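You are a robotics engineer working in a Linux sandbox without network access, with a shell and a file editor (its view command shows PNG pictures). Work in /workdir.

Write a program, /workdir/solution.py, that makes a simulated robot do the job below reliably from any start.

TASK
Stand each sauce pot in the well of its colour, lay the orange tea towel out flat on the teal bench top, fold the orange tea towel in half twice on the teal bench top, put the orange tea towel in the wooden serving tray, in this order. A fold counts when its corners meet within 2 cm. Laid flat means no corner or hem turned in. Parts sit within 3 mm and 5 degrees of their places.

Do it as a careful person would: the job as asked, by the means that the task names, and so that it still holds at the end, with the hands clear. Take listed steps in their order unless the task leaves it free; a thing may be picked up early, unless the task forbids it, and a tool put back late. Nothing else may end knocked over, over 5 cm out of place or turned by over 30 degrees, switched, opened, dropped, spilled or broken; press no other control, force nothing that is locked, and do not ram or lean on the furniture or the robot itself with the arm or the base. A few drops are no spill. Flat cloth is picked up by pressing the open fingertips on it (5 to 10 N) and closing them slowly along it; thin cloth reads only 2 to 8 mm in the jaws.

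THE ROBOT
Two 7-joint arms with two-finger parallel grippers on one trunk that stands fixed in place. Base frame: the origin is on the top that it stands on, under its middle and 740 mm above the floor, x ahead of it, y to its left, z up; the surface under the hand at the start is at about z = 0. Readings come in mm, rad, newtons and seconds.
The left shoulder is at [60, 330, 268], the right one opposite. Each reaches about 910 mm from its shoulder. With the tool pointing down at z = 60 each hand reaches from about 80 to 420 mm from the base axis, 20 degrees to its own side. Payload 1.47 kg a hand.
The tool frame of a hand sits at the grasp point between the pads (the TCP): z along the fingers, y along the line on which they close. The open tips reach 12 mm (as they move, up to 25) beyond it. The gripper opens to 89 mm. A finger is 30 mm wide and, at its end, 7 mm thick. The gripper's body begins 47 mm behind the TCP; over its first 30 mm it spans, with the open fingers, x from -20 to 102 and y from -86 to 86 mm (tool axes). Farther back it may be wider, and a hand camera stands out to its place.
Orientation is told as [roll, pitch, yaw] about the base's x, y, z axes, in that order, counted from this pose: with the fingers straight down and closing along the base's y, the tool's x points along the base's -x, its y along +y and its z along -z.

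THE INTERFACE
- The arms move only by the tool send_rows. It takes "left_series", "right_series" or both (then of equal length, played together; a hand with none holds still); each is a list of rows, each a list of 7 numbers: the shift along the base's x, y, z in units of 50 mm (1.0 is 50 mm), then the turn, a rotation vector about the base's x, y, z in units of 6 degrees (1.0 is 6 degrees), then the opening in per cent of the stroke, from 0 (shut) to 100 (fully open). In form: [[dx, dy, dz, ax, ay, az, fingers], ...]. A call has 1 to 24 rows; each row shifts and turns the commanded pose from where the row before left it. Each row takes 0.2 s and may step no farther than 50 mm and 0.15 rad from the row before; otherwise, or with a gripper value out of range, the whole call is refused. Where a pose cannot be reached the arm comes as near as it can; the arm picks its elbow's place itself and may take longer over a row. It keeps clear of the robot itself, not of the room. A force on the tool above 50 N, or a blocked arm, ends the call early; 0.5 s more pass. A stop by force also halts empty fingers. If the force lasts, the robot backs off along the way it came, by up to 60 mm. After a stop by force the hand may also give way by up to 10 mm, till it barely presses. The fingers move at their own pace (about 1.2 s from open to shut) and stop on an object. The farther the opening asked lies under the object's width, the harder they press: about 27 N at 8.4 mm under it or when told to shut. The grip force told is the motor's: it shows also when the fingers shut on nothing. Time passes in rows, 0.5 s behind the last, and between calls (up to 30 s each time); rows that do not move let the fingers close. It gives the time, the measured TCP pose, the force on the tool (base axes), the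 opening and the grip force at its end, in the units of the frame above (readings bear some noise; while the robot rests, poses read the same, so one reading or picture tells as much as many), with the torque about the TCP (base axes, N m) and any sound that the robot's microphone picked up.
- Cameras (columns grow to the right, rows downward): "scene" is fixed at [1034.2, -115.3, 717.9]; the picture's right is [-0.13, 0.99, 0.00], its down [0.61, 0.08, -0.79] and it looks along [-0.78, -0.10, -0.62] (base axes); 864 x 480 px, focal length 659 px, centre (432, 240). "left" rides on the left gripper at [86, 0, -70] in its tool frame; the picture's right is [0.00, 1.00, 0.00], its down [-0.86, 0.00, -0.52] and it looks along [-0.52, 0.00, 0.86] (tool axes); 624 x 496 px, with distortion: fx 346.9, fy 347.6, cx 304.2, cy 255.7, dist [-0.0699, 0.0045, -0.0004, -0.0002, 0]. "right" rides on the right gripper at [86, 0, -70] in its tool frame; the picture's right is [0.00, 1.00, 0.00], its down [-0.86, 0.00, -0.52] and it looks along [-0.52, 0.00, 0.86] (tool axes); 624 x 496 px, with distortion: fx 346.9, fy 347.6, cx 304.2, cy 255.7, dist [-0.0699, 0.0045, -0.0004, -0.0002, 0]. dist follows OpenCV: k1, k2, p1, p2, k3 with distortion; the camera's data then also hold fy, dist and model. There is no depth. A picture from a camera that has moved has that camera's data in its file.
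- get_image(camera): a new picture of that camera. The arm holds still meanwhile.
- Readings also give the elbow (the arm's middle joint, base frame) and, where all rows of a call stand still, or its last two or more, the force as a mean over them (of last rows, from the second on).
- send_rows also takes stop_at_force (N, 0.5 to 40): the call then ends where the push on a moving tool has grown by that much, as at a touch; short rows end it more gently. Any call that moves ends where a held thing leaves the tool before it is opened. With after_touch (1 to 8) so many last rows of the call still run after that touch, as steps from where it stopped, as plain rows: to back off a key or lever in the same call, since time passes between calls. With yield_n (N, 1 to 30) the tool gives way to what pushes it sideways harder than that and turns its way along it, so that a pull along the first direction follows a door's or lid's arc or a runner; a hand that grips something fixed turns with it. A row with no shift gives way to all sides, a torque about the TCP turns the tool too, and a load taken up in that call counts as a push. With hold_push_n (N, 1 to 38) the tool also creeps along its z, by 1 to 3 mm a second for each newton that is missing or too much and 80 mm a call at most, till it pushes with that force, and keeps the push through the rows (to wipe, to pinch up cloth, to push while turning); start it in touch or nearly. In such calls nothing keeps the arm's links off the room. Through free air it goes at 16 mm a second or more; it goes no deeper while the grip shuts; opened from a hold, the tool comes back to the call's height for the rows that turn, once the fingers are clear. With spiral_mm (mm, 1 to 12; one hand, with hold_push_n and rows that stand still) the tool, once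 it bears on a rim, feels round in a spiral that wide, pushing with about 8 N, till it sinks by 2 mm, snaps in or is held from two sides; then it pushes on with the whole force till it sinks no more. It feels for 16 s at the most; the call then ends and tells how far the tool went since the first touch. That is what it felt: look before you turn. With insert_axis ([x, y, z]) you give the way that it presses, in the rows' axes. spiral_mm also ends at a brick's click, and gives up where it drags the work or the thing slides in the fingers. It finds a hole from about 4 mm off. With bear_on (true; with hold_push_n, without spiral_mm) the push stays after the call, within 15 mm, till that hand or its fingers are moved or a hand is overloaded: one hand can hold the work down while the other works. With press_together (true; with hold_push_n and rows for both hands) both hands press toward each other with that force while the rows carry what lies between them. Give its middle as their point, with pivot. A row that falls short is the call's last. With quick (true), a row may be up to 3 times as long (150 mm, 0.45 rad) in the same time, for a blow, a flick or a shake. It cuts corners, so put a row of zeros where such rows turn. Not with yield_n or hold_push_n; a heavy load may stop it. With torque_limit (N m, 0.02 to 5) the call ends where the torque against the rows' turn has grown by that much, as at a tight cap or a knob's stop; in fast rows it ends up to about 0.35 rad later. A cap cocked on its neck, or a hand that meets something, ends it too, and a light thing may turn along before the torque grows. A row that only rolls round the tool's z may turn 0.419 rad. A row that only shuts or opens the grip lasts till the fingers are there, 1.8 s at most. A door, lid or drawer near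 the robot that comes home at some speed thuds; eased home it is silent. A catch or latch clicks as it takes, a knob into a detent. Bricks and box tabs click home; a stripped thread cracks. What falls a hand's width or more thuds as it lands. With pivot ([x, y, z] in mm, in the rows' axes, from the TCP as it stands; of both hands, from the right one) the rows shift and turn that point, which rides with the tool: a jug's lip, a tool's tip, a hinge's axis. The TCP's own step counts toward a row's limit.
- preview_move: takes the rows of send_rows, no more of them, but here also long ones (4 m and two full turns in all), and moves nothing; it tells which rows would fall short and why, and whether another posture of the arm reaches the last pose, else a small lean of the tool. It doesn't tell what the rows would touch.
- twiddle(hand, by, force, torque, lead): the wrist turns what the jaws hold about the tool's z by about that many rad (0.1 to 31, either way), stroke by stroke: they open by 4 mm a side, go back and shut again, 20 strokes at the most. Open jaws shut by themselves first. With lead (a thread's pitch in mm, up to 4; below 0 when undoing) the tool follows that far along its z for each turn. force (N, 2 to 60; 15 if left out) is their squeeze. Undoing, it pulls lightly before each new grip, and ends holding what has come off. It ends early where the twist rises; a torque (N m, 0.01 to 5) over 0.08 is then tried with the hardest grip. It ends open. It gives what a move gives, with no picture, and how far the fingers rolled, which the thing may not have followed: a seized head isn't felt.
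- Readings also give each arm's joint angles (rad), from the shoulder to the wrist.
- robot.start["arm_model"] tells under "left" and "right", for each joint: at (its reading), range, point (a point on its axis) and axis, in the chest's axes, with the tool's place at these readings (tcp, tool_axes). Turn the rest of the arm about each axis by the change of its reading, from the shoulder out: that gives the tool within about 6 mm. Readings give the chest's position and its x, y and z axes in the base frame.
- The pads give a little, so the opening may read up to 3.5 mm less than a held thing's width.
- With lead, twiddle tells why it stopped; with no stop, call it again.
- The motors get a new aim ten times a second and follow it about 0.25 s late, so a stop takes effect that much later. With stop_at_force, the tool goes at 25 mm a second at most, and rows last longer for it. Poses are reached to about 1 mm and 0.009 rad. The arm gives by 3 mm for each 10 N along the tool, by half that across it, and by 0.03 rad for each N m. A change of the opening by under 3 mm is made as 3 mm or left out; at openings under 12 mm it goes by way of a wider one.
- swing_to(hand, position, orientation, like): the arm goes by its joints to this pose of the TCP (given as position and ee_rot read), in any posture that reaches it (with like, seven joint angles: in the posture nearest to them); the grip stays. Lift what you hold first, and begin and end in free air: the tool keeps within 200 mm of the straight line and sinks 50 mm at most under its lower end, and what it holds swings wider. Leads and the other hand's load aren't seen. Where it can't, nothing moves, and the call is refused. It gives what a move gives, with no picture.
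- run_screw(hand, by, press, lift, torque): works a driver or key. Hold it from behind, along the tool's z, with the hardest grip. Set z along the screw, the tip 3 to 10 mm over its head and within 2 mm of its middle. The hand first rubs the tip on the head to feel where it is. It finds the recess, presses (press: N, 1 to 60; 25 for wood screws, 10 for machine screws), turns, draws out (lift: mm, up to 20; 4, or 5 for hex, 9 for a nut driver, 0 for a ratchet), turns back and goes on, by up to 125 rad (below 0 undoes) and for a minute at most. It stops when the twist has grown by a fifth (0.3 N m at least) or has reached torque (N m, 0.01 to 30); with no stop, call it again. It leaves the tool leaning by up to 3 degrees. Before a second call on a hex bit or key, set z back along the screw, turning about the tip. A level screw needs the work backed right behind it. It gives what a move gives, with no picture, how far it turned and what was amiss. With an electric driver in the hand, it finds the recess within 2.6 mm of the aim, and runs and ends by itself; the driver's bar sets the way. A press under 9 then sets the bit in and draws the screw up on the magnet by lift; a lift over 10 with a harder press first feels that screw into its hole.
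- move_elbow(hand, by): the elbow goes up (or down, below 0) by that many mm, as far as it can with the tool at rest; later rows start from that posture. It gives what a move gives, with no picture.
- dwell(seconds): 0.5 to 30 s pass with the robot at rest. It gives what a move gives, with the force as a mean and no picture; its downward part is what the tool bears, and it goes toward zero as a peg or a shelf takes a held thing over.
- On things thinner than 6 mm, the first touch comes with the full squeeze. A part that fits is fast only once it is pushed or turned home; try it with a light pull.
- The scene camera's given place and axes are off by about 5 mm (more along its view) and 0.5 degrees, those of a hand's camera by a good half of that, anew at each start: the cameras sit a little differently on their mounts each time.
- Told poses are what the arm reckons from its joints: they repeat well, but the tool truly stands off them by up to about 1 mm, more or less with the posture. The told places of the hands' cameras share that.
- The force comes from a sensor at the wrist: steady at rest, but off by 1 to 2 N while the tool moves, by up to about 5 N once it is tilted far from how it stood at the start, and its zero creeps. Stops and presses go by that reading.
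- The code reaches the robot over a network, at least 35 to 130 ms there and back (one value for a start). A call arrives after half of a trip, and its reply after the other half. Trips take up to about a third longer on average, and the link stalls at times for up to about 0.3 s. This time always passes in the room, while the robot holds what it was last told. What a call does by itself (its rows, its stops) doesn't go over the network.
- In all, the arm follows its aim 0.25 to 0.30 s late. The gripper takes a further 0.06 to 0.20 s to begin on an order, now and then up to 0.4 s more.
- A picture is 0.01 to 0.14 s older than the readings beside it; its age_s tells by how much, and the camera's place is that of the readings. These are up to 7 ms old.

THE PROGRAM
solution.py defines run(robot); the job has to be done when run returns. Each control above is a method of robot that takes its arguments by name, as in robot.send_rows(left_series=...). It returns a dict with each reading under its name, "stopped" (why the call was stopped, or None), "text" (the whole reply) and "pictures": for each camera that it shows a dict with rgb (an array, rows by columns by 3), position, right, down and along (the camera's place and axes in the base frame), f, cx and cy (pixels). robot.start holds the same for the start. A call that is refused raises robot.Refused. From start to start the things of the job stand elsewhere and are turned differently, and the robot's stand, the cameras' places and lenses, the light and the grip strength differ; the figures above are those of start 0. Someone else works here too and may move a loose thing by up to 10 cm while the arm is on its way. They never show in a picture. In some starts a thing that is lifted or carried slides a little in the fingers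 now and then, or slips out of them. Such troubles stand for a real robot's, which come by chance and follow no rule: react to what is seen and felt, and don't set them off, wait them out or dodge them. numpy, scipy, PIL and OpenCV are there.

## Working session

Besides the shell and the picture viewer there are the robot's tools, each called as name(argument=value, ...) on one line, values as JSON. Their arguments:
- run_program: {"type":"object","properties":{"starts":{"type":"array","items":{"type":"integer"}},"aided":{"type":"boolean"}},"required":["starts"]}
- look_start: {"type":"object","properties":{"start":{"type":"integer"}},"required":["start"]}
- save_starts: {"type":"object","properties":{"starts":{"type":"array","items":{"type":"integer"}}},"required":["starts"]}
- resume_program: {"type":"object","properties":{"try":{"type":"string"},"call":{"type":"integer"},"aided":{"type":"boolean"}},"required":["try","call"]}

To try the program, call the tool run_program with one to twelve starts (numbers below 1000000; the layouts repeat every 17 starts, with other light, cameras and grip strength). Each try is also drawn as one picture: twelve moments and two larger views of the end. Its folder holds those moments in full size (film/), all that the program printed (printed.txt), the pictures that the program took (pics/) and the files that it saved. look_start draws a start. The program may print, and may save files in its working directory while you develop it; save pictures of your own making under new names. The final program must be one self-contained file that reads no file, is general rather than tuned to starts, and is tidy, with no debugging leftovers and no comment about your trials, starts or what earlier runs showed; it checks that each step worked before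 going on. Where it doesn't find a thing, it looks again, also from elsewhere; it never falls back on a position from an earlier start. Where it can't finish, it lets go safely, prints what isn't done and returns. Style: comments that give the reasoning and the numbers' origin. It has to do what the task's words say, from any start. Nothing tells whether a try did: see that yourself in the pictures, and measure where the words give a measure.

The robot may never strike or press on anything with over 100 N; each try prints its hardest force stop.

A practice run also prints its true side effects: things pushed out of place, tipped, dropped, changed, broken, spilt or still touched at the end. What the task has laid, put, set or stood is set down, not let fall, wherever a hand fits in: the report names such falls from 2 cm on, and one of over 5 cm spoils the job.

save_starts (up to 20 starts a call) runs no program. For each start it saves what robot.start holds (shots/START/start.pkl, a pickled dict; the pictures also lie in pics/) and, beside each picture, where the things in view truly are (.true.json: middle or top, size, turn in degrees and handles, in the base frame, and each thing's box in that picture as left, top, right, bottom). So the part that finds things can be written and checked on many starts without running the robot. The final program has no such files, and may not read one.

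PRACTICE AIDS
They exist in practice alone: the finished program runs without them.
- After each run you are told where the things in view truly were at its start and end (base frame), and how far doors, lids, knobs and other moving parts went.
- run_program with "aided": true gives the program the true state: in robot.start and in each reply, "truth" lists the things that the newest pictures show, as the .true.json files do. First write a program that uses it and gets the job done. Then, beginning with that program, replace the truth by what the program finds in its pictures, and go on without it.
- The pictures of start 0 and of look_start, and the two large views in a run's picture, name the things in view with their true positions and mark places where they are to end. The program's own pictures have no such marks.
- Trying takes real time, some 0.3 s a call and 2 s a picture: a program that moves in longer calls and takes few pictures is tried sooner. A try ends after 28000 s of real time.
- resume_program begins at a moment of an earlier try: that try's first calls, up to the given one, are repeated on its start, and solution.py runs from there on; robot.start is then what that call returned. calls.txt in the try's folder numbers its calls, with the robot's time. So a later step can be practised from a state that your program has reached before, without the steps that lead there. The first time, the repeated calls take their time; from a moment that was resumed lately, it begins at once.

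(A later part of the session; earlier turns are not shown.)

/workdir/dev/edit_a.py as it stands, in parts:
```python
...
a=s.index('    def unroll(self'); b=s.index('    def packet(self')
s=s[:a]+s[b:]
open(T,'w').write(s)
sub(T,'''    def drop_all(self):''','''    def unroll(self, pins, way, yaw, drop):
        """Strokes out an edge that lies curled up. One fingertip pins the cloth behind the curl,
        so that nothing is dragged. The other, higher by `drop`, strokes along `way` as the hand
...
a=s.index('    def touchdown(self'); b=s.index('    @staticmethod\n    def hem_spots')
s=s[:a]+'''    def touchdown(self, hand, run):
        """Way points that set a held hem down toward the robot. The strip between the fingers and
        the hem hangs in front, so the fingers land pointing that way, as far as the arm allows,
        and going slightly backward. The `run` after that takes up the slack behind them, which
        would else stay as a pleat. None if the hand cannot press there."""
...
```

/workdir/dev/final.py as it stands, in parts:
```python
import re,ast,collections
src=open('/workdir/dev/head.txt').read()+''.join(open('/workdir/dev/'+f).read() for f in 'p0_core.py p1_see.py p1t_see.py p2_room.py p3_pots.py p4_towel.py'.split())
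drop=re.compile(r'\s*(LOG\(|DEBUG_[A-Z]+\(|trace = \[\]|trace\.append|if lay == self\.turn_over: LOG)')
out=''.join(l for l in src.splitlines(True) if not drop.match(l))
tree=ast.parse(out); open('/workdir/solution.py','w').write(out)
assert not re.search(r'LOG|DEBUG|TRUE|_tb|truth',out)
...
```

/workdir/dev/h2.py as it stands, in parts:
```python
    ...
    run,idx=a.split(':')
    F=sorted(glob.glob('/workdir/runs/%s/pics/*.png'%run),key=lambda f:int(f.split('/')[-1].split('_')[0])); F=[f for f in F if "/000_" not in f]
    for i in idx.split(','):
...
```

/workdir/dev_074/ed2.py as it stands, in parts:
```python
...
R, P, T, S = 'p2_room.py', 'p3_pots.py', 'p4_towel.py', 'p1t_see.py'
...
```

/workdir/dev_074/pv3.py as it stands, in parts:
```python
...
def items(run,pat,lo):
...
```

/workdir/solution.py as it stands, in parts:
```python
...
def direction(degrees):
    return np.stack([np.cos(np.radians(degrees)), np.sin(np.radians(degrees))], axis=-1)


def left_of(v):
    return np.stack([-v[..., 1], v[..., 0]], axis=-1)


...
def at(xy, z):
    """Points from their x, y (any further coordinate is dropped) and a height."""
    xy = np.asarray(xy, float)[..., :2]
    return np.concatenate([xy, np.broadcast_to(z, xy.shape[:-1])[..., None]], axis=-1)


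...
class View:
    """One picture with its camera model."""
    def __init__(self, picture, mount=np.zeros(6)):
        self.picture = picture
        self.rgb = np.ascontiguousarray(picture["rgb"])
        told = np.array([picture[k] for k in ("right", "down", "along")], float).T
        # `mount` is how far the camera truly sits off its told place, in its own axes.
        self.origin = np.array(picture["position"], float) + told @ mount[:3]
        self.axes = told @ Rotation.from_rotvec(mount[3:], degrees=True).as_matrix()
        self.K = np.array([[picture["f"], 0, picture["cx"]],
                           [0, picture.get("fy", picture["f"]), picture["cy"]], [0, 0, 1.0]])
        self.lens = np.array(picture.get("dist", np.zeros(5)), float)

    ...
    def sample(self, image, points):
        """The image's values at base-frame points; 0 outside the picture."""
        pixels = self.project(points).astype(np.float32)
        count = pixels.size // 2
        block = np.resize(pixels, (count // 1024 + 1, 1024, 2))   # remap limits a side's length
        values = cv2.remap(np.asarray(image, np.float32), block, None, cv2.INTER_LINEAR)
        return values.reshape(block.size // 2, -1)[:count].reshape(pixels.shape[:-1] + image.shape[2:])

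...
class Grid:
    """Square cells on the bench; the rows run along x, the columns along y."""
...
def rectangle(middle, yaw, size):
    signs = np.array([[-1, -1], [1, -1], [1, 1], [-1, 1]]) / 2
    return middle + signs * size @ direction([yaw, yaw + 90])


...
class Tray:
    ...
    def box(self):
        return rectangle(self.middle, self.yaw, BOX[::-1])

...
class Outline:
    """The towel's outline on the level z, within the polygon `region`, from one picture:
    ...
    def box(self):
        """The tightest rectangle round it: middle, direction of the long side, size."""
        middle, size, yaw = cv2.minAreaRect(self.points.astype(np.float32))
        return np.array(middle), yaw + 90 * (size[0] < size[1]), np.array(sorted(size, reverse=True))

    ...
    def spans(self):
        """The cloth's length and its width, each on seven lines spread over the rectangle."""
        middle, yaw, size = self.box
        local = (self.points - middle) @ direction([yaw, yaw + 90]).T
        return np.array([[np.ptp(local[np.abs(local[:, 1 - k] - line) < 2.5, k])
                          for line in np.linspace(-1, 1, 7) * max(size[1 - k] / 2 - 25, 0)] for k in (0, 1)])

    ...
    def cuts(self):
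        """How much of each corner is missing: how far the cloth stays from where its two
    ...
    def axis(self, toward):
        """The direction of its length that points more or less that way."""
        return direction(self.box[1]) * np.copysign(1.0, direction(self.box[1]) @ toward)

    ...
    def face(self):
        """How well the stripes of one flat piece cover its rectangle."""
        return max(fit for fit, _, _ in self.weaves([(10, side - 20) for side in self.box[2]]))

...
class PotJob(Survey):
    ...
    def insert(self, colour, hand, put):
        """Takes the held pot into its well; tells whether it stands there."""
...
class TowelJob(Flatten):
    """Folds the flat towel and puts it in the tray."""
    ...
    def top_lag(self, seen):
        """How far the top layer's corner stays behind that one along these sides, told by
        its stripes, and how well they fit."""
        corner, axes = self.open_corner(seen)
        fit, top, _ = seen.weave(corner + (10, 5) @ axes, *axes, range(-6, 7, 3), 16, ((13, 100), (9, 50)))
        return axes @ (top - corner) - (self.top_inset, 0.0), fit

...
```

```bash
cd /workdir; cat > dev/n1.py <<'E'
import sys,glob,json,os,numpy as np,cv2,re
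sys.path.insert(0,'/workdir')
import importlib.util
spec=importlib.util.spec_from_file_location('S','/workdir/solution.py'); S=importlib.util.module_from_spec(spec); spec.loader.exec_module(S)
from PIL import Image
def load(p):
    d=json.load(open(p[:-4]+'.json')); d['rgb']=np.array(Image.open(p).convert('RGB')); return d
T={'083_start139':((293,377),-173,21.6,(230,463)),'083_start140':((321,0),-29,28.4,(308,107)),'083_start141':((304,392),176,14,(372,291)),
'083_start142':((302,175),153,8.4,(315,60)),'083_start143':((356,45),76,33.9,(463,84)),'083_start144':((257,254),-21,43,(280,153)),'083_start147':((286,498),85,25.1,(382,567))}
tiles=[]
for k,(mid,yaw,sp,cor) in T.items():
    mid=np.array(mid,float)
    for p in sorted(glob.glob('runs/%s/pics/*.png'%k),key=lambda p:-int(os.path.basename(p).split('_')[0]))[:6]:
        d=json.load(open(p[:-4]+'.json')); o,a=np.array(d['position']),np.array(d['along']); t=(6-o[2])/a[2]
        if abs(t-340)<25 and np.linalg.norm((o+t*a)[:2]-mid)<15: break
    else: print(k,'none'); continue
    v=S.View(load(p)); seen=S.Outline(v,S.rectangle(mid,yaw,np.array([250.,190.])),None,14.0)
    j=S.TowelJob.__new__(S.TowelJob); j.open_end=seen.axis(np.array(cor)-mid); j.winding=np.sign(S.left_of(j.open_end)@(np.array(cor)-seen.box[0])); j.top_inset=0
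    lag,fit=j.top_lag(seen)
    print(k,os.path.basename(p),'true',sp,'box',seen.box[2].round(),'spans',seen.spans.min(axis=1).round(),seen.spans.max(axis=1).round(),'cuts',seen.cuts.round(),'lag',lag.round(),'fit %.2f face %.2f'%(fit,seen.face()))
    g=S.Grid((-125,-95),(125,95),0.6).xy; xy=mid+g@np.array([j.open_end,j.winding*S.left_of(j.open_end)])
    im=v.sample(v.rgb,S.at(xy,14.0)).clip(0,255).astype(np.uint8).copy()
    cv2.putText(im,'%s %.0f'%(k[-3:],sp),(5,18),0,0.6,(255,255,0),2); tiles.append(im)
while len(tiles)%3: tiles.append(tiles[0]*0)
Image.fromarray(np.vstack([np.hstack(tiles[i:i+3]) for i in range(0,len(tiles),3)])).save('v/tray_a.png')
E
python3 dev/n1.py; grep -n "def viewpoint" -A14 solution.py; tail -n 12 runs/082_start121/log.txt | cut -c1-220
```

```text
083_start139 none
083_start140 none
083_start141 none
083_start142 none
083_start143 none
083_start144 none
083_start147 none
1123:    def viewpoint(self, hand, target, distance, twist, lean=0.0):
1124-        """A pose whose camera has the target at that distance, 18 degrees off the
1125-        fingers' direction: in the upper part of the picture, clear of the fingers."""
1126-        pose = Pose(np.zeros(3), self.bearing(hand, target) + 180 + twist, (lean, 0))
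1127-        sight = np.array([86.0, 0, -70]) + distance * np.array([-0.31, 0, 0.95])
1128-        return pose.to(target - pose.axes @ sight)
1129-
1130-    def look_at(self, hand, target, distance, twists=(0, 50, -50, 100, -100), leans=(0, 20, -20, -40)):
1131-        """A picture of the target from the first viewpoint that the hand can take."""
1132-        self.park(other(hand))
1133-        self.gap[hand] = STROKE
1134-        for lean, twist in itertools.product(leans, twists):
1135-            pose = self.viewpoint(hand, target, distance, twist, lean)
1136-            if (self.in_reach(hand, pose) and self.clearance(pose, self.gap[hand]) > 10
1137-                    and self.travel(hand, pose)):
  front 550
  packet [0.38,-0.08] [13.7,-3.0] 11.7 0.903 0.909
CARRY [481,-420,-1] 27 right [550,-420] 90 (42 42 48 48 48) 2 769
   swivel right 1.8 0.00023 1.23
  hems 4.5
  left #64 0 4.5 None
  landing [-0.76,0.65] (([392,125,260] -4.09 [0.0,0.0]) ([264,233,47] -20.3 [0.0,10.0])) 90
  pic #65 left t 820 (0.227 ([313,189] 142 [192,138]) [189,132] [192,138] [4.3,7.2,6.6,4.3] 21.9) None
  packet [-11.4,-2.5] [3.55,4.76] 7.21 0.911 0.895
END 820 None
check ((0.996 [1.54,0.83]) (0.959 [0.79,-0.08]) (1 [-0.62,0.08]) (0.993 [-0.62,-0.79]))
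done 826 96.9
Traceback (most recent call last):
  File "/workdir/dev/n1.py", line 25, in <module>
    Image.fromarray(np.vstack([np.hstack(tiles[i:i+3]) for i in range(0,len(tiles),3)])).save('v/tray_a.png')
                    ~~~~~~~~~^^^^^^^^^^^^^^^^^^^^^^^^^^^^^^^^^^^^^^^^^^^^^^^^^^^^^^^^^^
    return _nx.concatenate(arrs, 0, dtype=dtype, casting=casting)
           ~~~~~~~~~~~~~~~^^^^^^^^^^^^^^^^^^^^^^^^^^^^^^^^^^^^^^^
ValueError: need at least one array to concatenate
```

View /workdir/v/tray_a.png

```text
The path /workdir/v/tray_a.png does not exist. Please provide a valid path.
```

```bash
cd /workdir; python3 - <<'E'
s=open('dev/n1.py').read()
s=s.replace("t=(6-o[2])/a[2]","sg=np.array([-0.31,0,0.95]); a=a*(sg@[-0.52,0,0.86])+np.array(d['down'])*(sg@[-0.86,0,-0.52]); t=(6-o[2])/a[2]")
open('dev/n1.py','w').write(s)
E
python3 dev/n1.py; for r in 081 082; do for d in runs/${r}_start*; do echo $d; grep -E "^END|^check" $d/log.txt | cut -c1-100 | head -1;  grep -B2 "^END" $d/log.txt | head -2| cut -c1-200; done; done
```

```text
083_start139 421_left.png true 21.6 box [185. 153.] spans [171. 138.] [183. 149.] cuts [ 7.  5. 11. 11.] lag [-0.  9.] fit 0.87 face 0.85
083_start140 1010_left.png true 28.4 box [186. 145.] spans [184. 143.] [186. 145.] cuts [4. 8. 6. 4.] lag [ 6. 12.] fit 0.89 face 0.88
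083_start141 739_left.png true 14 box [187. 133.] spans [183. 129.] [188. 134.] cuts [2. 7. 7. 3.] lag [-6.  5.] fit 0.87 face 0.84
083_start142 547_left.png true 8.4 box [185. 132.] spans [182. 129.] [185. 132.] cuts [5. 5. 5. 5.] lag [-5.  4.] fit 0.88 face 0.87
083_start143 1012_left.png true 33.9 box [191. 148.] spans [190. 145.] [190. 147.] cuts [ 8.  3.  3. 12.] lag [15. 10.] fit 0.88 face 0.84
083_start144 1078_left.png true 43 box [181. 142.] spans [171. 136.] [177. 140.] cuts [7. 9. 3. 2.] lag [-1. 12.] fit 0.86 face 0.85
083_start147 592_left.png true 25.1 box [176. 144.] spans [167. 136.] [175. 143.] cuts [ 6.  4.  4. 25.] lag [-5. 11.] fit 0.84 face 0.81
runs/081_start104
check ((1 [0.29,0.0]) (0.955 [0.33,-0.88]) (1 [-1.75,-0.38]) (0.936 [-1.46,-1.75]))
  close 4 #65 left {27 [[185,203,8],[196,213,20],[198,199,19],[190,201,7]] 0.27}
  packet [-13.8,-4.5] [12.5,-0.8] 14 0.927 0.901
runs/081_start105
check ((0.969 [-1.69,1.77]) (0.926 [-1.33,0.04]) (0.988 [-3.5,0.79]) (0.963 [-4.04,0.71]))
  close 4 #64 left {27 [[222,482,21],[217,473,13],[219,473,15],[219,478,7]] 0.28}
  packet [-3.7,-9.5] [2.0,5.0] 7.78 0.877 0.866
runs/081_start106
check ((0.957 [-0.04,2.42]) (0.963 [1.25,2.04]) (1 [0.62,2.02]) (0.926 [-0.08,2.04]))
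  close 4 #73 left {24 [[310,125,10],[301,120,10],[303,119,17],[310,124,7]] 0.27}
  packet [-9.9,-4.6] [3.98,-0.64] 5.5 0.918 0.902
runs/081_start107
check ((0.963 [-0.17,0.79]) (0.955 [0.67,-0.54]) (0.963 [-1.1,0.57]) (0.916 [-3.12,-0.17]))
runs/081_start109
check ((1 [-0.54,1.8]) (1 [-0.62,2.33]) (0.975 [2.27,2.04]) (0.987 [2.63,0.5]))
  close 4 #67 left {23 [[473,79,10],[465,80,12],[465,78,15],[472,79,9]] 0.27}
  packet [-7.6,-3.0] [-3.2,7.1] 4.32 0.913 0.894
runs/081_start112
check ((0.984 [0.71,2.79]) (0.969 [-0.42,2.79]) (1 [-0.35,2.06]) (0.969 [-0.75,1.58]))
  close 4 #74 left {37 [[140,164,32],[147,153,22],[145,155,25],[138,165,34]] 0.25}
  packet [-6.0,-8.5] [5.1,-1.9] 15.4 0.781 0.787
runs/081_start113
check ((0.969 [-2.08,1.88]) (0.952 [-2.79,1.33]) (1 [-0.5,2.04]) (0.98 [-0.13,1.42]))
runs/081_start114
check ((0.932 [-1.12,-0.67]) (0.969 [-1.88,0.5]) (0.963 [-0.58,0.12]) (0.963 [0.0,0.75]))
  close 4 #77 left {25 [[411,91,16],[405,97,25],[407,101,24],[408,90,12]] 0.26}
  packet [-6.5,-3.5] [-2.0,5.0] 11.1 0.9 0.892
runs/081_start115
check ((0.963 [-1.21,-0.04]) (0.986 [-1.21,-0.21]) (0.988 [-1.83,0.12]) (0.963 [-1.71,-0.75]))
runs/081_start116
check ((1 [-7.6,4.7]) (1 [-4.33,2.83]) (0.883 [-3.42,2.96]) (0.941 [-1.58,0.33]))
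runs/081_start117
check ((1 [-4.78,0.31]) (0.994 [-5.7,-0.3]) (0.926 [-2.66,-1.22]) (0.94 [-1.25,-0.62]))
  close 4 #67 left {29 [[203,374,8],[202,363,14],[211,355,29],[201,372,7]] 0.27}
  packet [-8.2,-9.6] [5.6,4.0] 7.31 0.859 0.875
runs/081_start118
check ((1 [0.12,1.58]) (0.955 [-0.33,0.38]) (0.998 [-1.53,0.68]) (0.963 [-2.88,0.92]))
runs/082_start119
check ((0.963 [-0.83,0.0]) (0.959 [-1.19,-1.38]) (1 [-1.92,-0.42]) (1 [-3.79,-2.21]))
  pic #52 left t 608 (0.23 ([328,31] 53.1 [191,143]) [186,134] [188,143] [4.7,4.6,5.1,5.4] 17.4) None
  packet [-8.0,-3.8] [10.5,7.0] 5.39 0.908 0.897
runs/082_start120
check ((0.993 [0.42,-0.42]) (0.965 [1.0,-1.33]) (0.972 [-1.88,-1.0]) (0.963 [-3.96,-0.67]))
runs/082_start121
check ((0.963 [-0.33,0.58]) (0.96 [-0.38,-0.17]) (1 [-1.83,-0.21]) (0.963 [-2.46,-0.92]))
  pic #65 left t 820 (0.227 ([313,189] 142 [192,138]) [189,132] [192,138] [4.3,7.2,6.6,4.3] 21.9) None
  packet [-11.4,-2.5] [3.55,4.76] 7.21 0.911 0.895
runs/082_start125
check ((0.973 [-2.12,0.29]) (0.94 [-2.04,0.08]) (1 [-2.79,0.17]) (0.963 [-4.04,1.08]))
runs/082_start127
check ((1 [-0.3,5.8]) (1 [-1.96,2.88]) (0.939 [-0.33,2.38]) (0.939 [-1.04,0.33]))
  pic #54 left t 751 (0.236 ([254,256] 69.7 [191,144]) [186,138] [191,144] [7.7,10.0,3.8,4.2] 18.7) None
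  packet [-8.0,-8.3] [-1.1,12.8] 10 0.805 0.871
runs/082_start128
check ((1 [-0.12,-0.83]) (0.956 [-0.5,-0.71]) (0.963 [-0.54,-1.38]) (0.936 [0.54,-3.17]))
  pic #70 left t 832 (0.237 ([312,390] 133 [189,149]) [186,139] [187,147] [8.3,5.8,2.5,6.6] 14.1) None
  packet [-8.2,-8.6] [7.3,10.4] 8.32 0.876 0.874
runs/082_start129
check ((1 [-0.58,1.71]) (0.963 [-0.62,2.08]) (1 [-0.79,0.58]) (0.996 [-0.79,0.33]))
runs/082_start130
check ((0.99 [-6.9,4.0]) (0.965 [-3.8,3.28]) (0.946 [0.29,4.54]) (0.96 [4.4,5.2]))
runs/082_start132
check ((0.951 [-0.62,-0.32]) (0.955 [-0.71,-1.79]) (0.994 [-2.83,-0.92]) (0.998 [-2.33,-1.38]))
  pic #62 left t 708 (0.224 ([167,115] 90 [189,136]) [187,132] [189,136] [3.3,2.5,5.1,4.7] 17.5) None
  packet [-9.5,-2.0] [3.0,7.0] 5.1 0.914 0.895
runs/082_start133
check ((1 [-5.2,1.1]) (1 [-3.58,1.58]) (0.887 [-3.04,1.04]) (0.56 [6.2,-21.3]))
runs/082_start134
check ((0.955 [-5.5,2.8]) (1 [-4.29,2.0]) (0.963 [-1.29,0.17]) (0.926 [1.21,0.33]))
  pic #124 left t 1744 (0.255 ([296,293] 97.2 [205,149]) [186,148] [205,149] [9.3,13.9,4.3,5.5] 10.1) None
  packet [-7.9,-18.0] [16.7,6.7] 13.9 0.702 0.852
runs/082_start135
check ((0.96 [-1.46,1.37]) (0.954 [-1.92,0.88]) (1 [-2.21,0.75]) (0.977 [-2.83,0.25]))
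  pic #58 left t 761 (0.223 ([278,225] 87.1 [190,138]) [185,134] [189,137] [5.6,8.2,3.2,2.3] 21.5) None
  packet [-6.7,-3.7] [0.54,4.4] 8.15 0.817 0.846
```

View /workdir/v/tray_a.png

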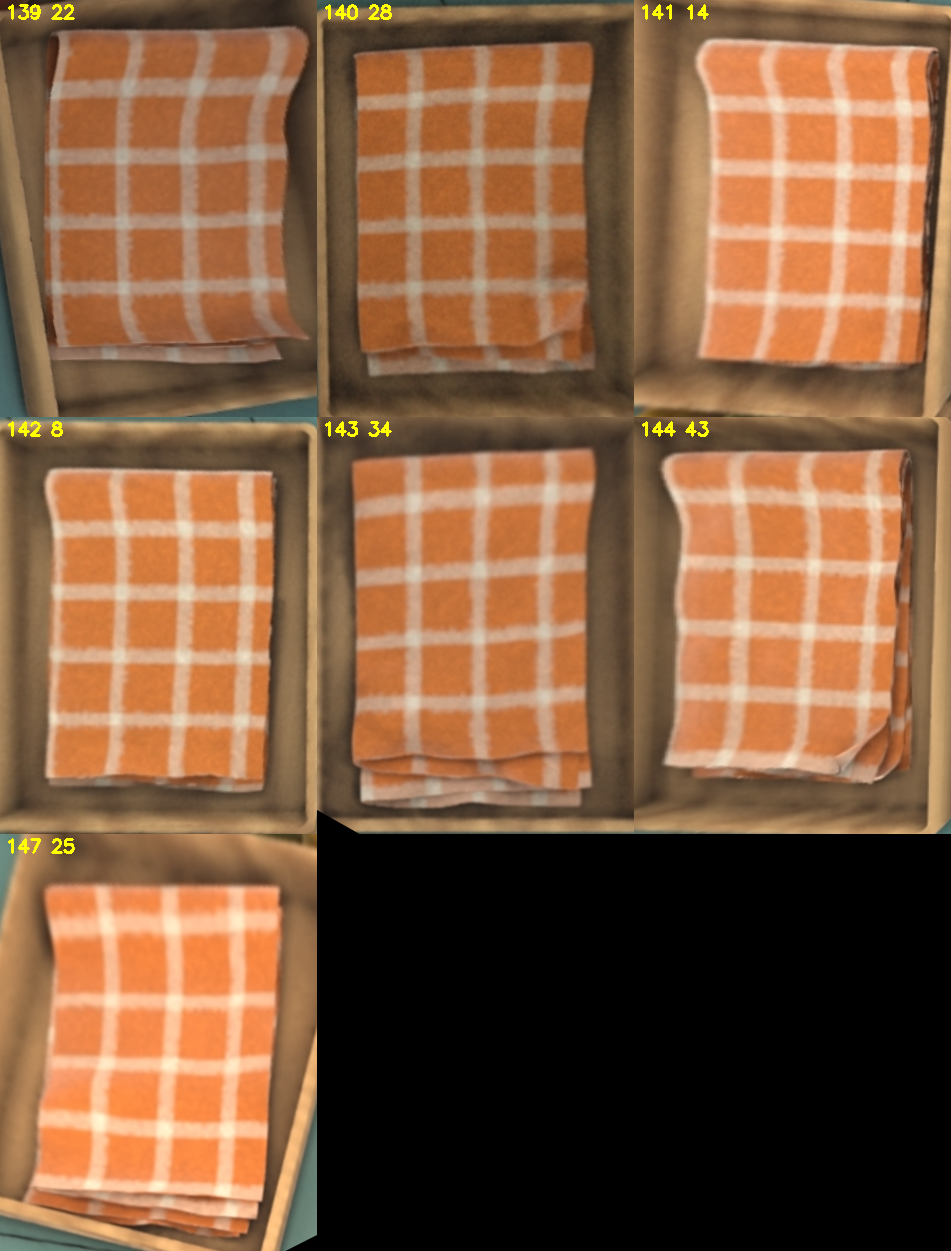

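```bash
cd /workdir; for d in runs/07[347]_start* runs/08[12]_start*; do [ -f $d/log.txt ] && python3 - $d <<'E'
import sys,re,json,itertools,numpy as np
d=sys.argv[1]; L=open(d+'/log.txt').read().splitlines()
for i,l in enumerate(L):
    if l.strip().startswith('landing'):
        out=[]
        for m in L[i+1:i+14]:
            if m.strip().startswith(('landing','CARRY')): break
            out.append(m)
        pk=[m for m in out if m.strip().startswith('packet')][:1]
        tr=[re.search(r'\{\S+ (\[\[.*\]\])',m) for m in out]; tr=[t for t in tr if t][:1]
        sp=None
        if tr:
            c=np.array(json.loads(tr[0].group(1)),float); sp=round(max(np.linalg.norm(a-b) for a,b in itertools.combinations(c,2)))
        print(d[5:],'true',sp,pk and pk[0].strip(),'END' if any(m.startswith('END') for m in out) else 'goes on: '+' | '.join(m.strip()[:50] for m in out[2:6]))
E
done 2>&1 | cut -c1-330; grep -n "def drop_all" -A22 solution.py
```

```text
073_start58 true 29 [] END
073_start60 true 86 [] goes on: swivel left 17.4 0.803 0.415 | scene #97 514 {56 [[287,502,19],[286,514,20],[287, | scene #98 518 {29 [[287,502,7],[287,516,7],[279,51 | pic #99 left t 797 (0.199 ([296,409] 130 [195,138]
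073_start65 true 25 [] END
073_start67 true 18 [] goes on: scene #85 534 {24 [[212,137,14],[208,120,11],[206, | pic #86 left t 783 (0.207 ([281,211] 87.4 [195,140 | SPREAD 4 (20) [[212,137,14],[208,120,11],[206,119, | swivel left 24.2 0.257 0.412
074_start77 true 24 packet [2.96,4.82] [-7.2,6.7] 10.8 0.811 END
074_start83 true 47 packet [9.7,9.9] [-0.5,-7.3] 7.34 0.786 END
077_start85 true 31 packet [-5.3,1.7] [5.7,2.5] 6.11 0.845 0.911 END
077_start86 true 27 [] goes on: scene #67 378 {35 [[326,509,10],[332,499,8],[326,5 | pic #68 left t 572 (0.179 ([287,392] 104 [188,139] | SPREAD 4 (20) [[326,509,10],[332,499,8],[326,504,7 | close 4 #69 left {35 [[326,509,10],[332,499,8],[32
077_start91 true 30 packet [-1.07,0.14] [11.1,0.7] 8.73 0.844 0.919 END
077_start93 true 65 packet [11.2,14.0] [-8.7,-4.1] 11.3 0.915 0.91 END
077_start94 true 41 packet [13.9,9.7] [8.3,-8.9] 10.9 0.735 0.875 END
077_start96 true 350 [] goes on: scene #90 576 {53 [[550,418,10],[209,584,7],[224,5 | pic #91 left t 949 (0.24 ([294,483] 159 [236,133]) | SPREAD 4 (394) [[550,418,10],[209,584,7],[224,580, | close 4 #92 left {53 [[550,418,10],[209,584,7],[22
077_start98 true 62 [] goes on: swivel left 3.53 0.37 0.256 | scene #107 744 {56 [[241,171,46],[233,203,33],[226 | scene #108 748 {39 [[243,227,34],[236,221,20],[228 | GIVEUP time
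081_start104 true 31 packet [-13.8,-4.5] [12.5,-0.8] 14 0.927 0.901 END
081_start105 true 21 packet [-3.7,-9.5] [2.0,5.0] 7.78 0.877 0.866 END
081_start106 true 28 packet [-9.9,-4.6] [3.98,-0.64] 5.5 0.918 0.902 END
081_start107 true 67 [] goes on: scene #97 642 {29 [[347,276,7],[361,298,21],[352,2 | GIVEUP time | done 1018 95.3
081_start109 true 24 packet [-7.6,-3.0] [-3.2,7.1] 4.32 0.913 0.894 END
081_start112 true 22 packet [-6.0,-8.5] [5.1,-1.9] 15.4 0.781 0.787 END
081_start114 true 38 packet [-6.5,-3.5] [-2.0,5.0] 11.1 0.9 0.892 END
081_start117 true 42 packet [-8.2,-9.6] [5.6,4.0] 7.31 0.859 0.875 END
082_start119 true None packet [-8.0,-3.8] [10.5,7.0] 5.39 0.908 0.897 END
082_start121 true None packet [-11.4,-2.5] [3.55,4.76] 7.21 0.911 0.895 END
082_start125 true None [] goes on: File "solution.py", line 2887, in run | step() | ~~~~^^ | File "solution.py", line 2864, in do_all
082_start127 true None packet [-8.0,-8.3] [-1.1,12.8] 10 0.805 0.871 END
082_start128 true None packet [-8.2,-8.6] [7.3,10.4] 8.32 0.876 0.874 END
082_start129 true None [] goes on: pic #64 right t 799 (0.155 ([340,-403] 74.4 [169,1 | STATE 0 799 | FLATTEN heap 799 | pic #65 right t 804 (0.129 ([374,-403] 104 [180,13
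082_start132 true None packet [-9.5,-2.0] [3.0,7.0] 5.1 0.914 0.895 END
082_start134 true None packet [-7.9,-18.0] [16.7,6.7] 13.9 0.702 0.852 END
082_start135 true None packet [-6.7,-3.7] [0.54,4.4] 8.15 0.817 0.846 END
1950:    def drop_all(self):
1951-        """Lowers whatever cloth the hands hold, if they can in the work area, and lets go."""
1952-        held = [h for h in HANDS if self.gap[h] == 0]
1953-        if not held:
1954-            return
1955-        if any(self.has_cloth(h) and self.tips(h)[2] > 45 for h in held):
1956-            shift = at(self.middle - np.mean([self.tips(h)[:2] for h in held], axis=0), 0)
1957-            self.go({h: [(self.tips(h) + shift, self.pose(h).yaw)] for h in held})
1958-        low = [h for h in held if self.has_cloth(h) and self.tips(h)[2] > 20]
1959-        if low and self.room_at(np.array([at(self.tips(h), 18) for h in low])) > 25:
1960-            self.go(self.shifted(low, (0.0, 18)), 30.0)
1961-        self.release(held, gap=60.0)
1962-
1963-
1964-# ------------------------------------------------------ laying the towel flat
1965-
1966-def flaws(seen):
1967-    """What the towel lacks to lie flat, in mm: of its length, its width and each corner.
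1968-    Flat cloth measures up to 11 mm under its size, more on a single line where a hem has a
1969-    kink, and its corners up to 9 mm rounded; the least that turns in is about 15 mm."""
1970-    narrowest = np.sort(seen.spans, axis=1)[:, :2] + (22, 12)
1971-    return np.r_[(LONG, SHORT) - narrowest.min(axis=1), seen.cuts - 10].clip(0)
1972-
```

```bash
cd /workdir; python3 - <<'E'
import glob,os,re
from PIL import Image,ImageDraw
rows=[]
for s,t0,t1 in ((145,953,1090),(146,990,1130)):
    d='runs/083_start%d'%s
    calls=[l.split() for l in open(d+'/calls.txt') if l[0].isdigit()]
    im=[(int(c[0]),float(c[1])) for c in calls if c[3]=='get_image']
    ps=sorted(glob.glob(d+'/pics/*.png'),key=lambda p:int(os.path.basename(p).split('_')[0]))
    ps=[p for p in ps if not os.path.basename(p).startswith('000')]
    print(s,len(im),len(ps))
    sel=[(p,t) for p,(n,t) in zip(ps,im) if t0<=t<=t1]
    print([(os.path.basename(p),t) for p,t in sel])
    rows+=sel[-8:]+[None]*(8-len(sel[-8:]))
W=Image.new('RGB',(4*390,4*310))
for i,r in enumerate(rows):
    if r:
        a=Image.open(r[0]).convert('RGB').resize((390,310)); ImageDraw.Draw(a).text((4,4),'%s %s'%(r[0][14:17],r[1]),fill=(255,255,0)); W.paste(a,(i%4*390,i//4*310))
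W.save('v/tray_b.png')
E
```

```text
145 143 143
[('627_right.png', 953.5), ('632_left.png', 961.4), ('637_right.png', 970.4), ('649_left.png', 996.6), ('652_left.png', 1001.9), ('658_left.png', 1012.3), ('670_left.png', 1037.5), ('689_right.png', 1078.2), ('692_right.png', 1080.8), ('695_right.png', 1084.6)]
146 151 151
[('681_left.png', 998.2), ('686_right.png', 1010.4), ('697_left.png', 1035.7), ('700_left.png', 1041.4), ('706_left.png', 1051.3), ('718_left.png', 1076.3), ('736_right.png', 1121.6), ('739_right.png', 1123.5), ('742_right.png', 1127.6)]
```

View /workdir/v/tray_b.png

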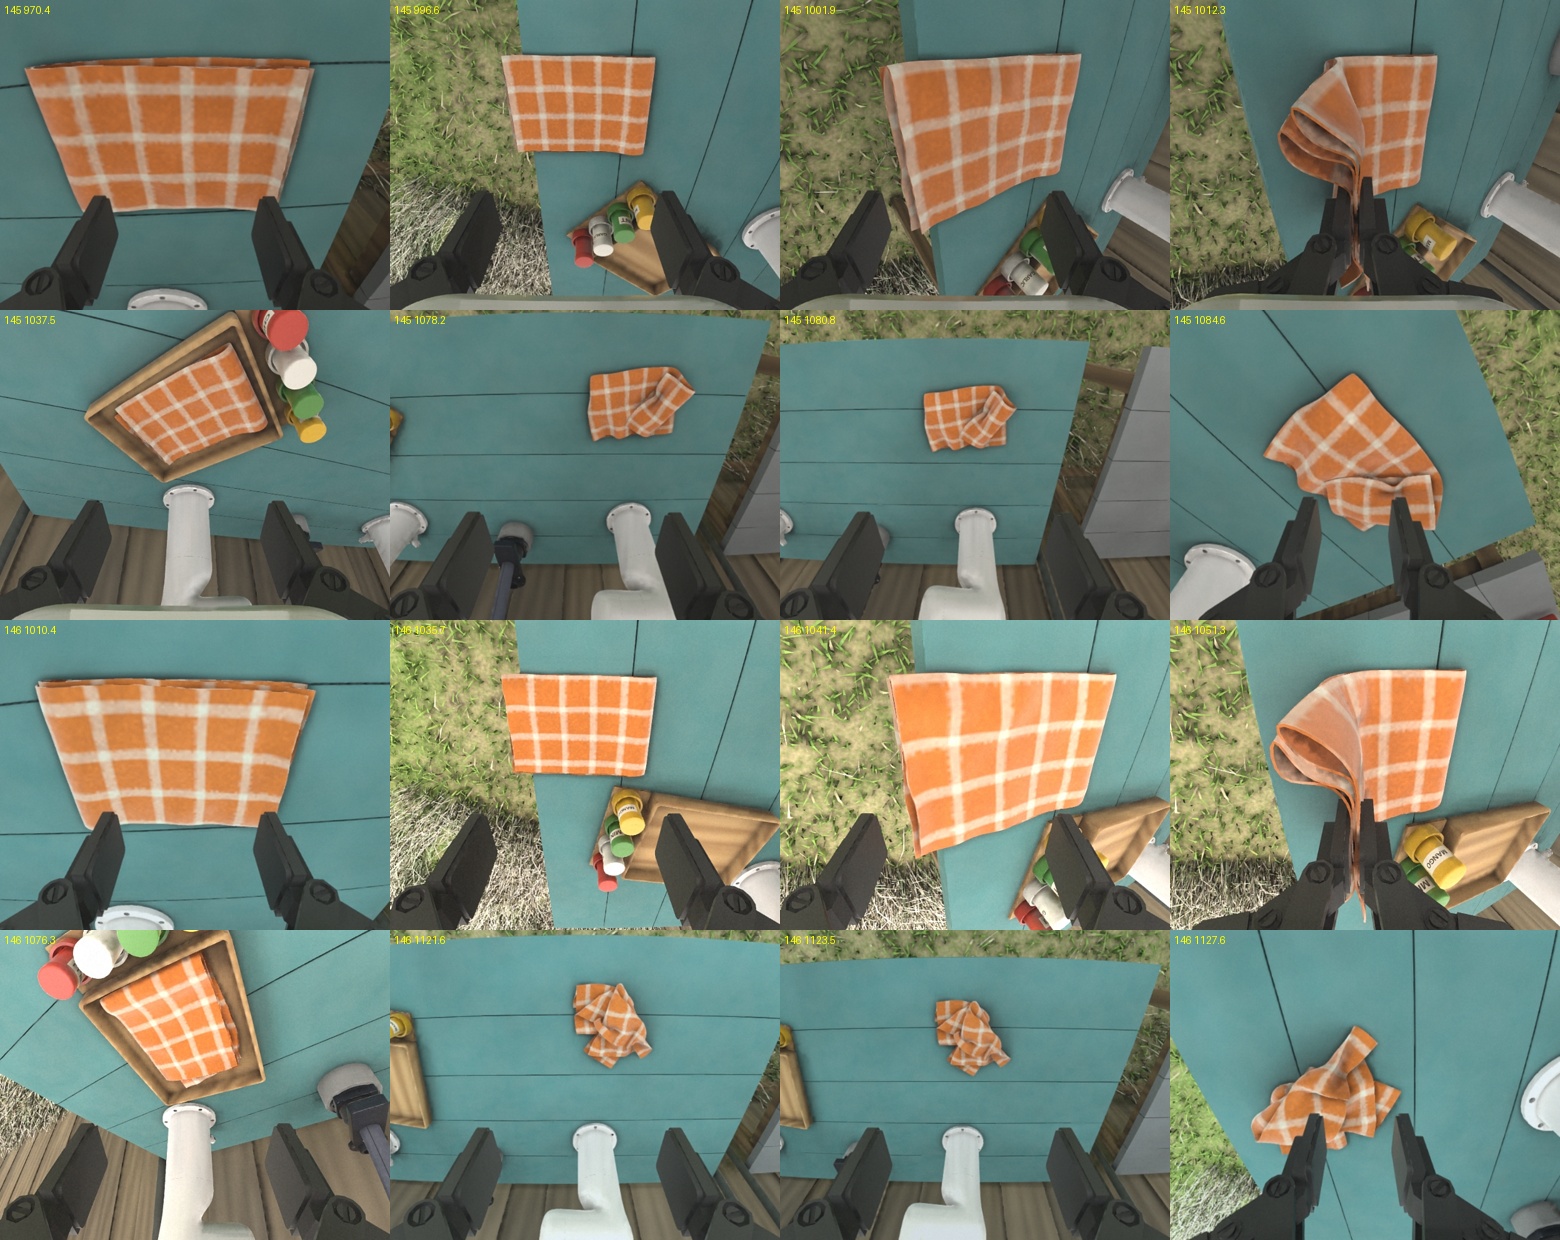

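```bash
cd /workdir; grep -n "^LONG\|STRIPE_PITCH =\|^STRIPE\|LONG, SHORT" solution.py | head -4; sed -n 166,200p solution.py; cat > dev/n2.py <<'E'
exec(open('/workdir/dev/n1.py').read().split("T={")[0])
import itertools,pickle
def spread(c): c=np.array(c,float); return max(np.linalg.norm(a-b) for a,b in itertools.combinations(c,2))
D={'083_start139':(21.6,(230,463)),'083_start140':(28.4,(308,107)),'083_start141':(14,(372,291)),'083_start142':(8.4,(315,60)),'083_start143':(33.9,(463,84)),'083_start144':(43,(280,153)),'083_start147':(25.1,(382,567))}
K={'119':34,'121':16,'127':16,'128':16,'132':16,'134':23,'135':16}
logged={}
for d in sorted(glob.glob('runs/07[347]_start*')+glob.glob('runs/08[12]_start*')):
    if not os.path.exists(d+'/log.txt'): continue
    L=open(d+'/log.txt').read().splitlines(); e=[i for i,l in enumerate(L) if l.startswith('END')]
    if not e: continue
    tr=[re.search(r'\{\S+ (\[\[.*\]\])',m) for m in L[:e[0]]]; tr=[t for t in tr if t]
    pk=[m for m in L[e[0]-3:e[0]] if m.strip().startswith('packet')]
    if pk: logged[d[5:]]=json.loads(pk[-1].split()[2])
    if tr: c=json.loads(tr[-1].group(1)); D[d[5:]]=(spread(c),np.mean(c,axis=0)[:2])
    elif d[-3:] in K: D[d[5:]]=(K[d[-3:]],None)
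D['083_start145']=(-1,'670_left.png'); D['083_start146']=(-1,'718_left.png')
out=[]
for k,(sp,cor) in D.items():
    ps=sorted(glob.glob('runs/%s/pics/*t.png'%k),key=lambda p:-int(os.path.basename(p).split('_')[0]))[:8]
    if isinstance(cor,str): ps,cor=['runs/%s/pics/%s'%(k,cor)],None
    for p in ps:
        d=json.load(open(p[:-4]+'.json')); o,a=np.array(d['position']),np.array(d['along'])
        sg=np.array([-0.31,0,0.95]); a=a*(sg@[-0.52,0,0.86])+np.array(d['down'])*(sg@[-0.86,0,-0.52]); t=(6-o[2])/a[2]; mid=(o+t*a)[:2]
        if abs(t-340)<6:
            v=S.View(load(p)); seen=S.Outline(v,S.rectangle(mid,0,np.array([260.,260.])),None,14.0)
            if seen.found and seen.share>0.15: break
    else: print(k,'none'); continue
    out.append((k,p,sp,cor,mid,logged.get(k)))
pickle.dump(out,open('/tmp/n2.pkl','wb')); print(len(out))
tiles=[]
for k,p,sp,cor,mid,lg in sorted(out,key=lambda o:o[2]):
    v=S.View(load(p)); seen=S.Outline(v,S.rectangle(mid,0,np.array([260.,260.])),None,14.0)
    ax=seen.axis(np.array(cor)-mid) if cor is not None else S.direction(seen.box[1]); w=np.sign(S.left_of(ax)@(np.array(cor)-seen.box[0])) if cor is not None else 1
    g=S.Grid((-120,-90),(120,90),0.85).xy; xy=seen.box[0]+g@np.array([ax,w*S.left_of(ax)])
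    im=v.sample(v.rgb,S.at(xy,14.0)).clip(0,255).astype(np.uint8).copy()
    cv2.putText(im,'%s %.0f %s'%(k[9:],sp,'' if lg is None else '%.0f,%.0f'%tuple(lg)),(3,15),0,0.5,(255,255,0),2); tiles.append(im)
while len(tiles)%8: tiles.append(tiles[0]*0)
Image.fromarray(np.vstack([np.hstack(tiles[i:i+8]) for i in range(0,len(tiles),8)])).save('v/tray_c.png')
E
python3 dev/n2.py
```

```text
645:LONG, SHORT = 400.0, 280.0
646:STRIPE_IN, STRIPE_PITCH = (19.5, 39.0), 39.0
1971:    return np.r_[(LONG, SHORT) - narrowest.min(axis=1), seen.cuts - 10].clip(0)
2579:            frame = rectangle(place[:2], place[2], np.array([LONG, SHORT]) / 2)
    @cached_property
    def pale(self):
        """Blue over green: mango 0.4, towel 0.53, wood 0.72, the towel's stripes 0.87.
        Unlike the hue, that also holds where a bright picture's red is cut off."""
        return self.colour[..., 2] / np.maximum(self.colour[..., 1], 0.02)

    @cached_property
    def mask(self):
        """Pixels by material. Each limit lies between the hues of the balanced
        materials: chilli 5, towel 24, wood 33, mango 44, mint 109, bench 180."""
        h, s, v = cv2.split(cv2.cvtColor(self.colour, cv2.COLOR_RGB2HSV))
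        dark = (s < 0.2) & (v < 0.36)
        return {"teal": (h > 150) & (h < 210) & (s > 0.14) & (v > 0.16),
                "red": ((h < 13) | (h > 345)) & (s > 0.42) & (v > 0.2),
                "yellow": (h > 38) & (h < 66) & (s > 0.46) & (v > 0.3),
                "green": (h > 90) & (h < 135) & (s > 0.28) & (v > 0.18),
                "white": (s < 0.13) & (v > 0.48),
                "wood": (h > 27) & (h < 38) & (s > 0.33) & (s < 0.56) & (v > 0.2),
                "orange": (h > 13) & (v > 0.2) & ((h < 29) & (s > 0.5) | (h < 41) & (np.abs(self.pale - 0.55) < 0.08)),
                "cloth": (self.colour[..., 0] > self.colour[..., 1] - 0.04) & (v > 0.25) & ~dark,
                "dark": dark}


# ------------------------------------------------------------------- motion

def row(a, b, gap):
    """The row from one pose to another, in the interface's units."""
    turn = Rotation.from_matrix(b.axes @ a.axes.T).as_rotvec(degrees=True)
    return np.r_[(b.p - a.p) / 50.0, turn / 6.0, np.clip(100.0 * gap / STROKE, 0.0, 100.0)].round(6).tolist()


class Chain:
    """One arm's joints, from arm_model. The robot follows rows with the least turn of
    its joints, so that the elbow drifts aside; the same rule here foretells where to."""

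31
```

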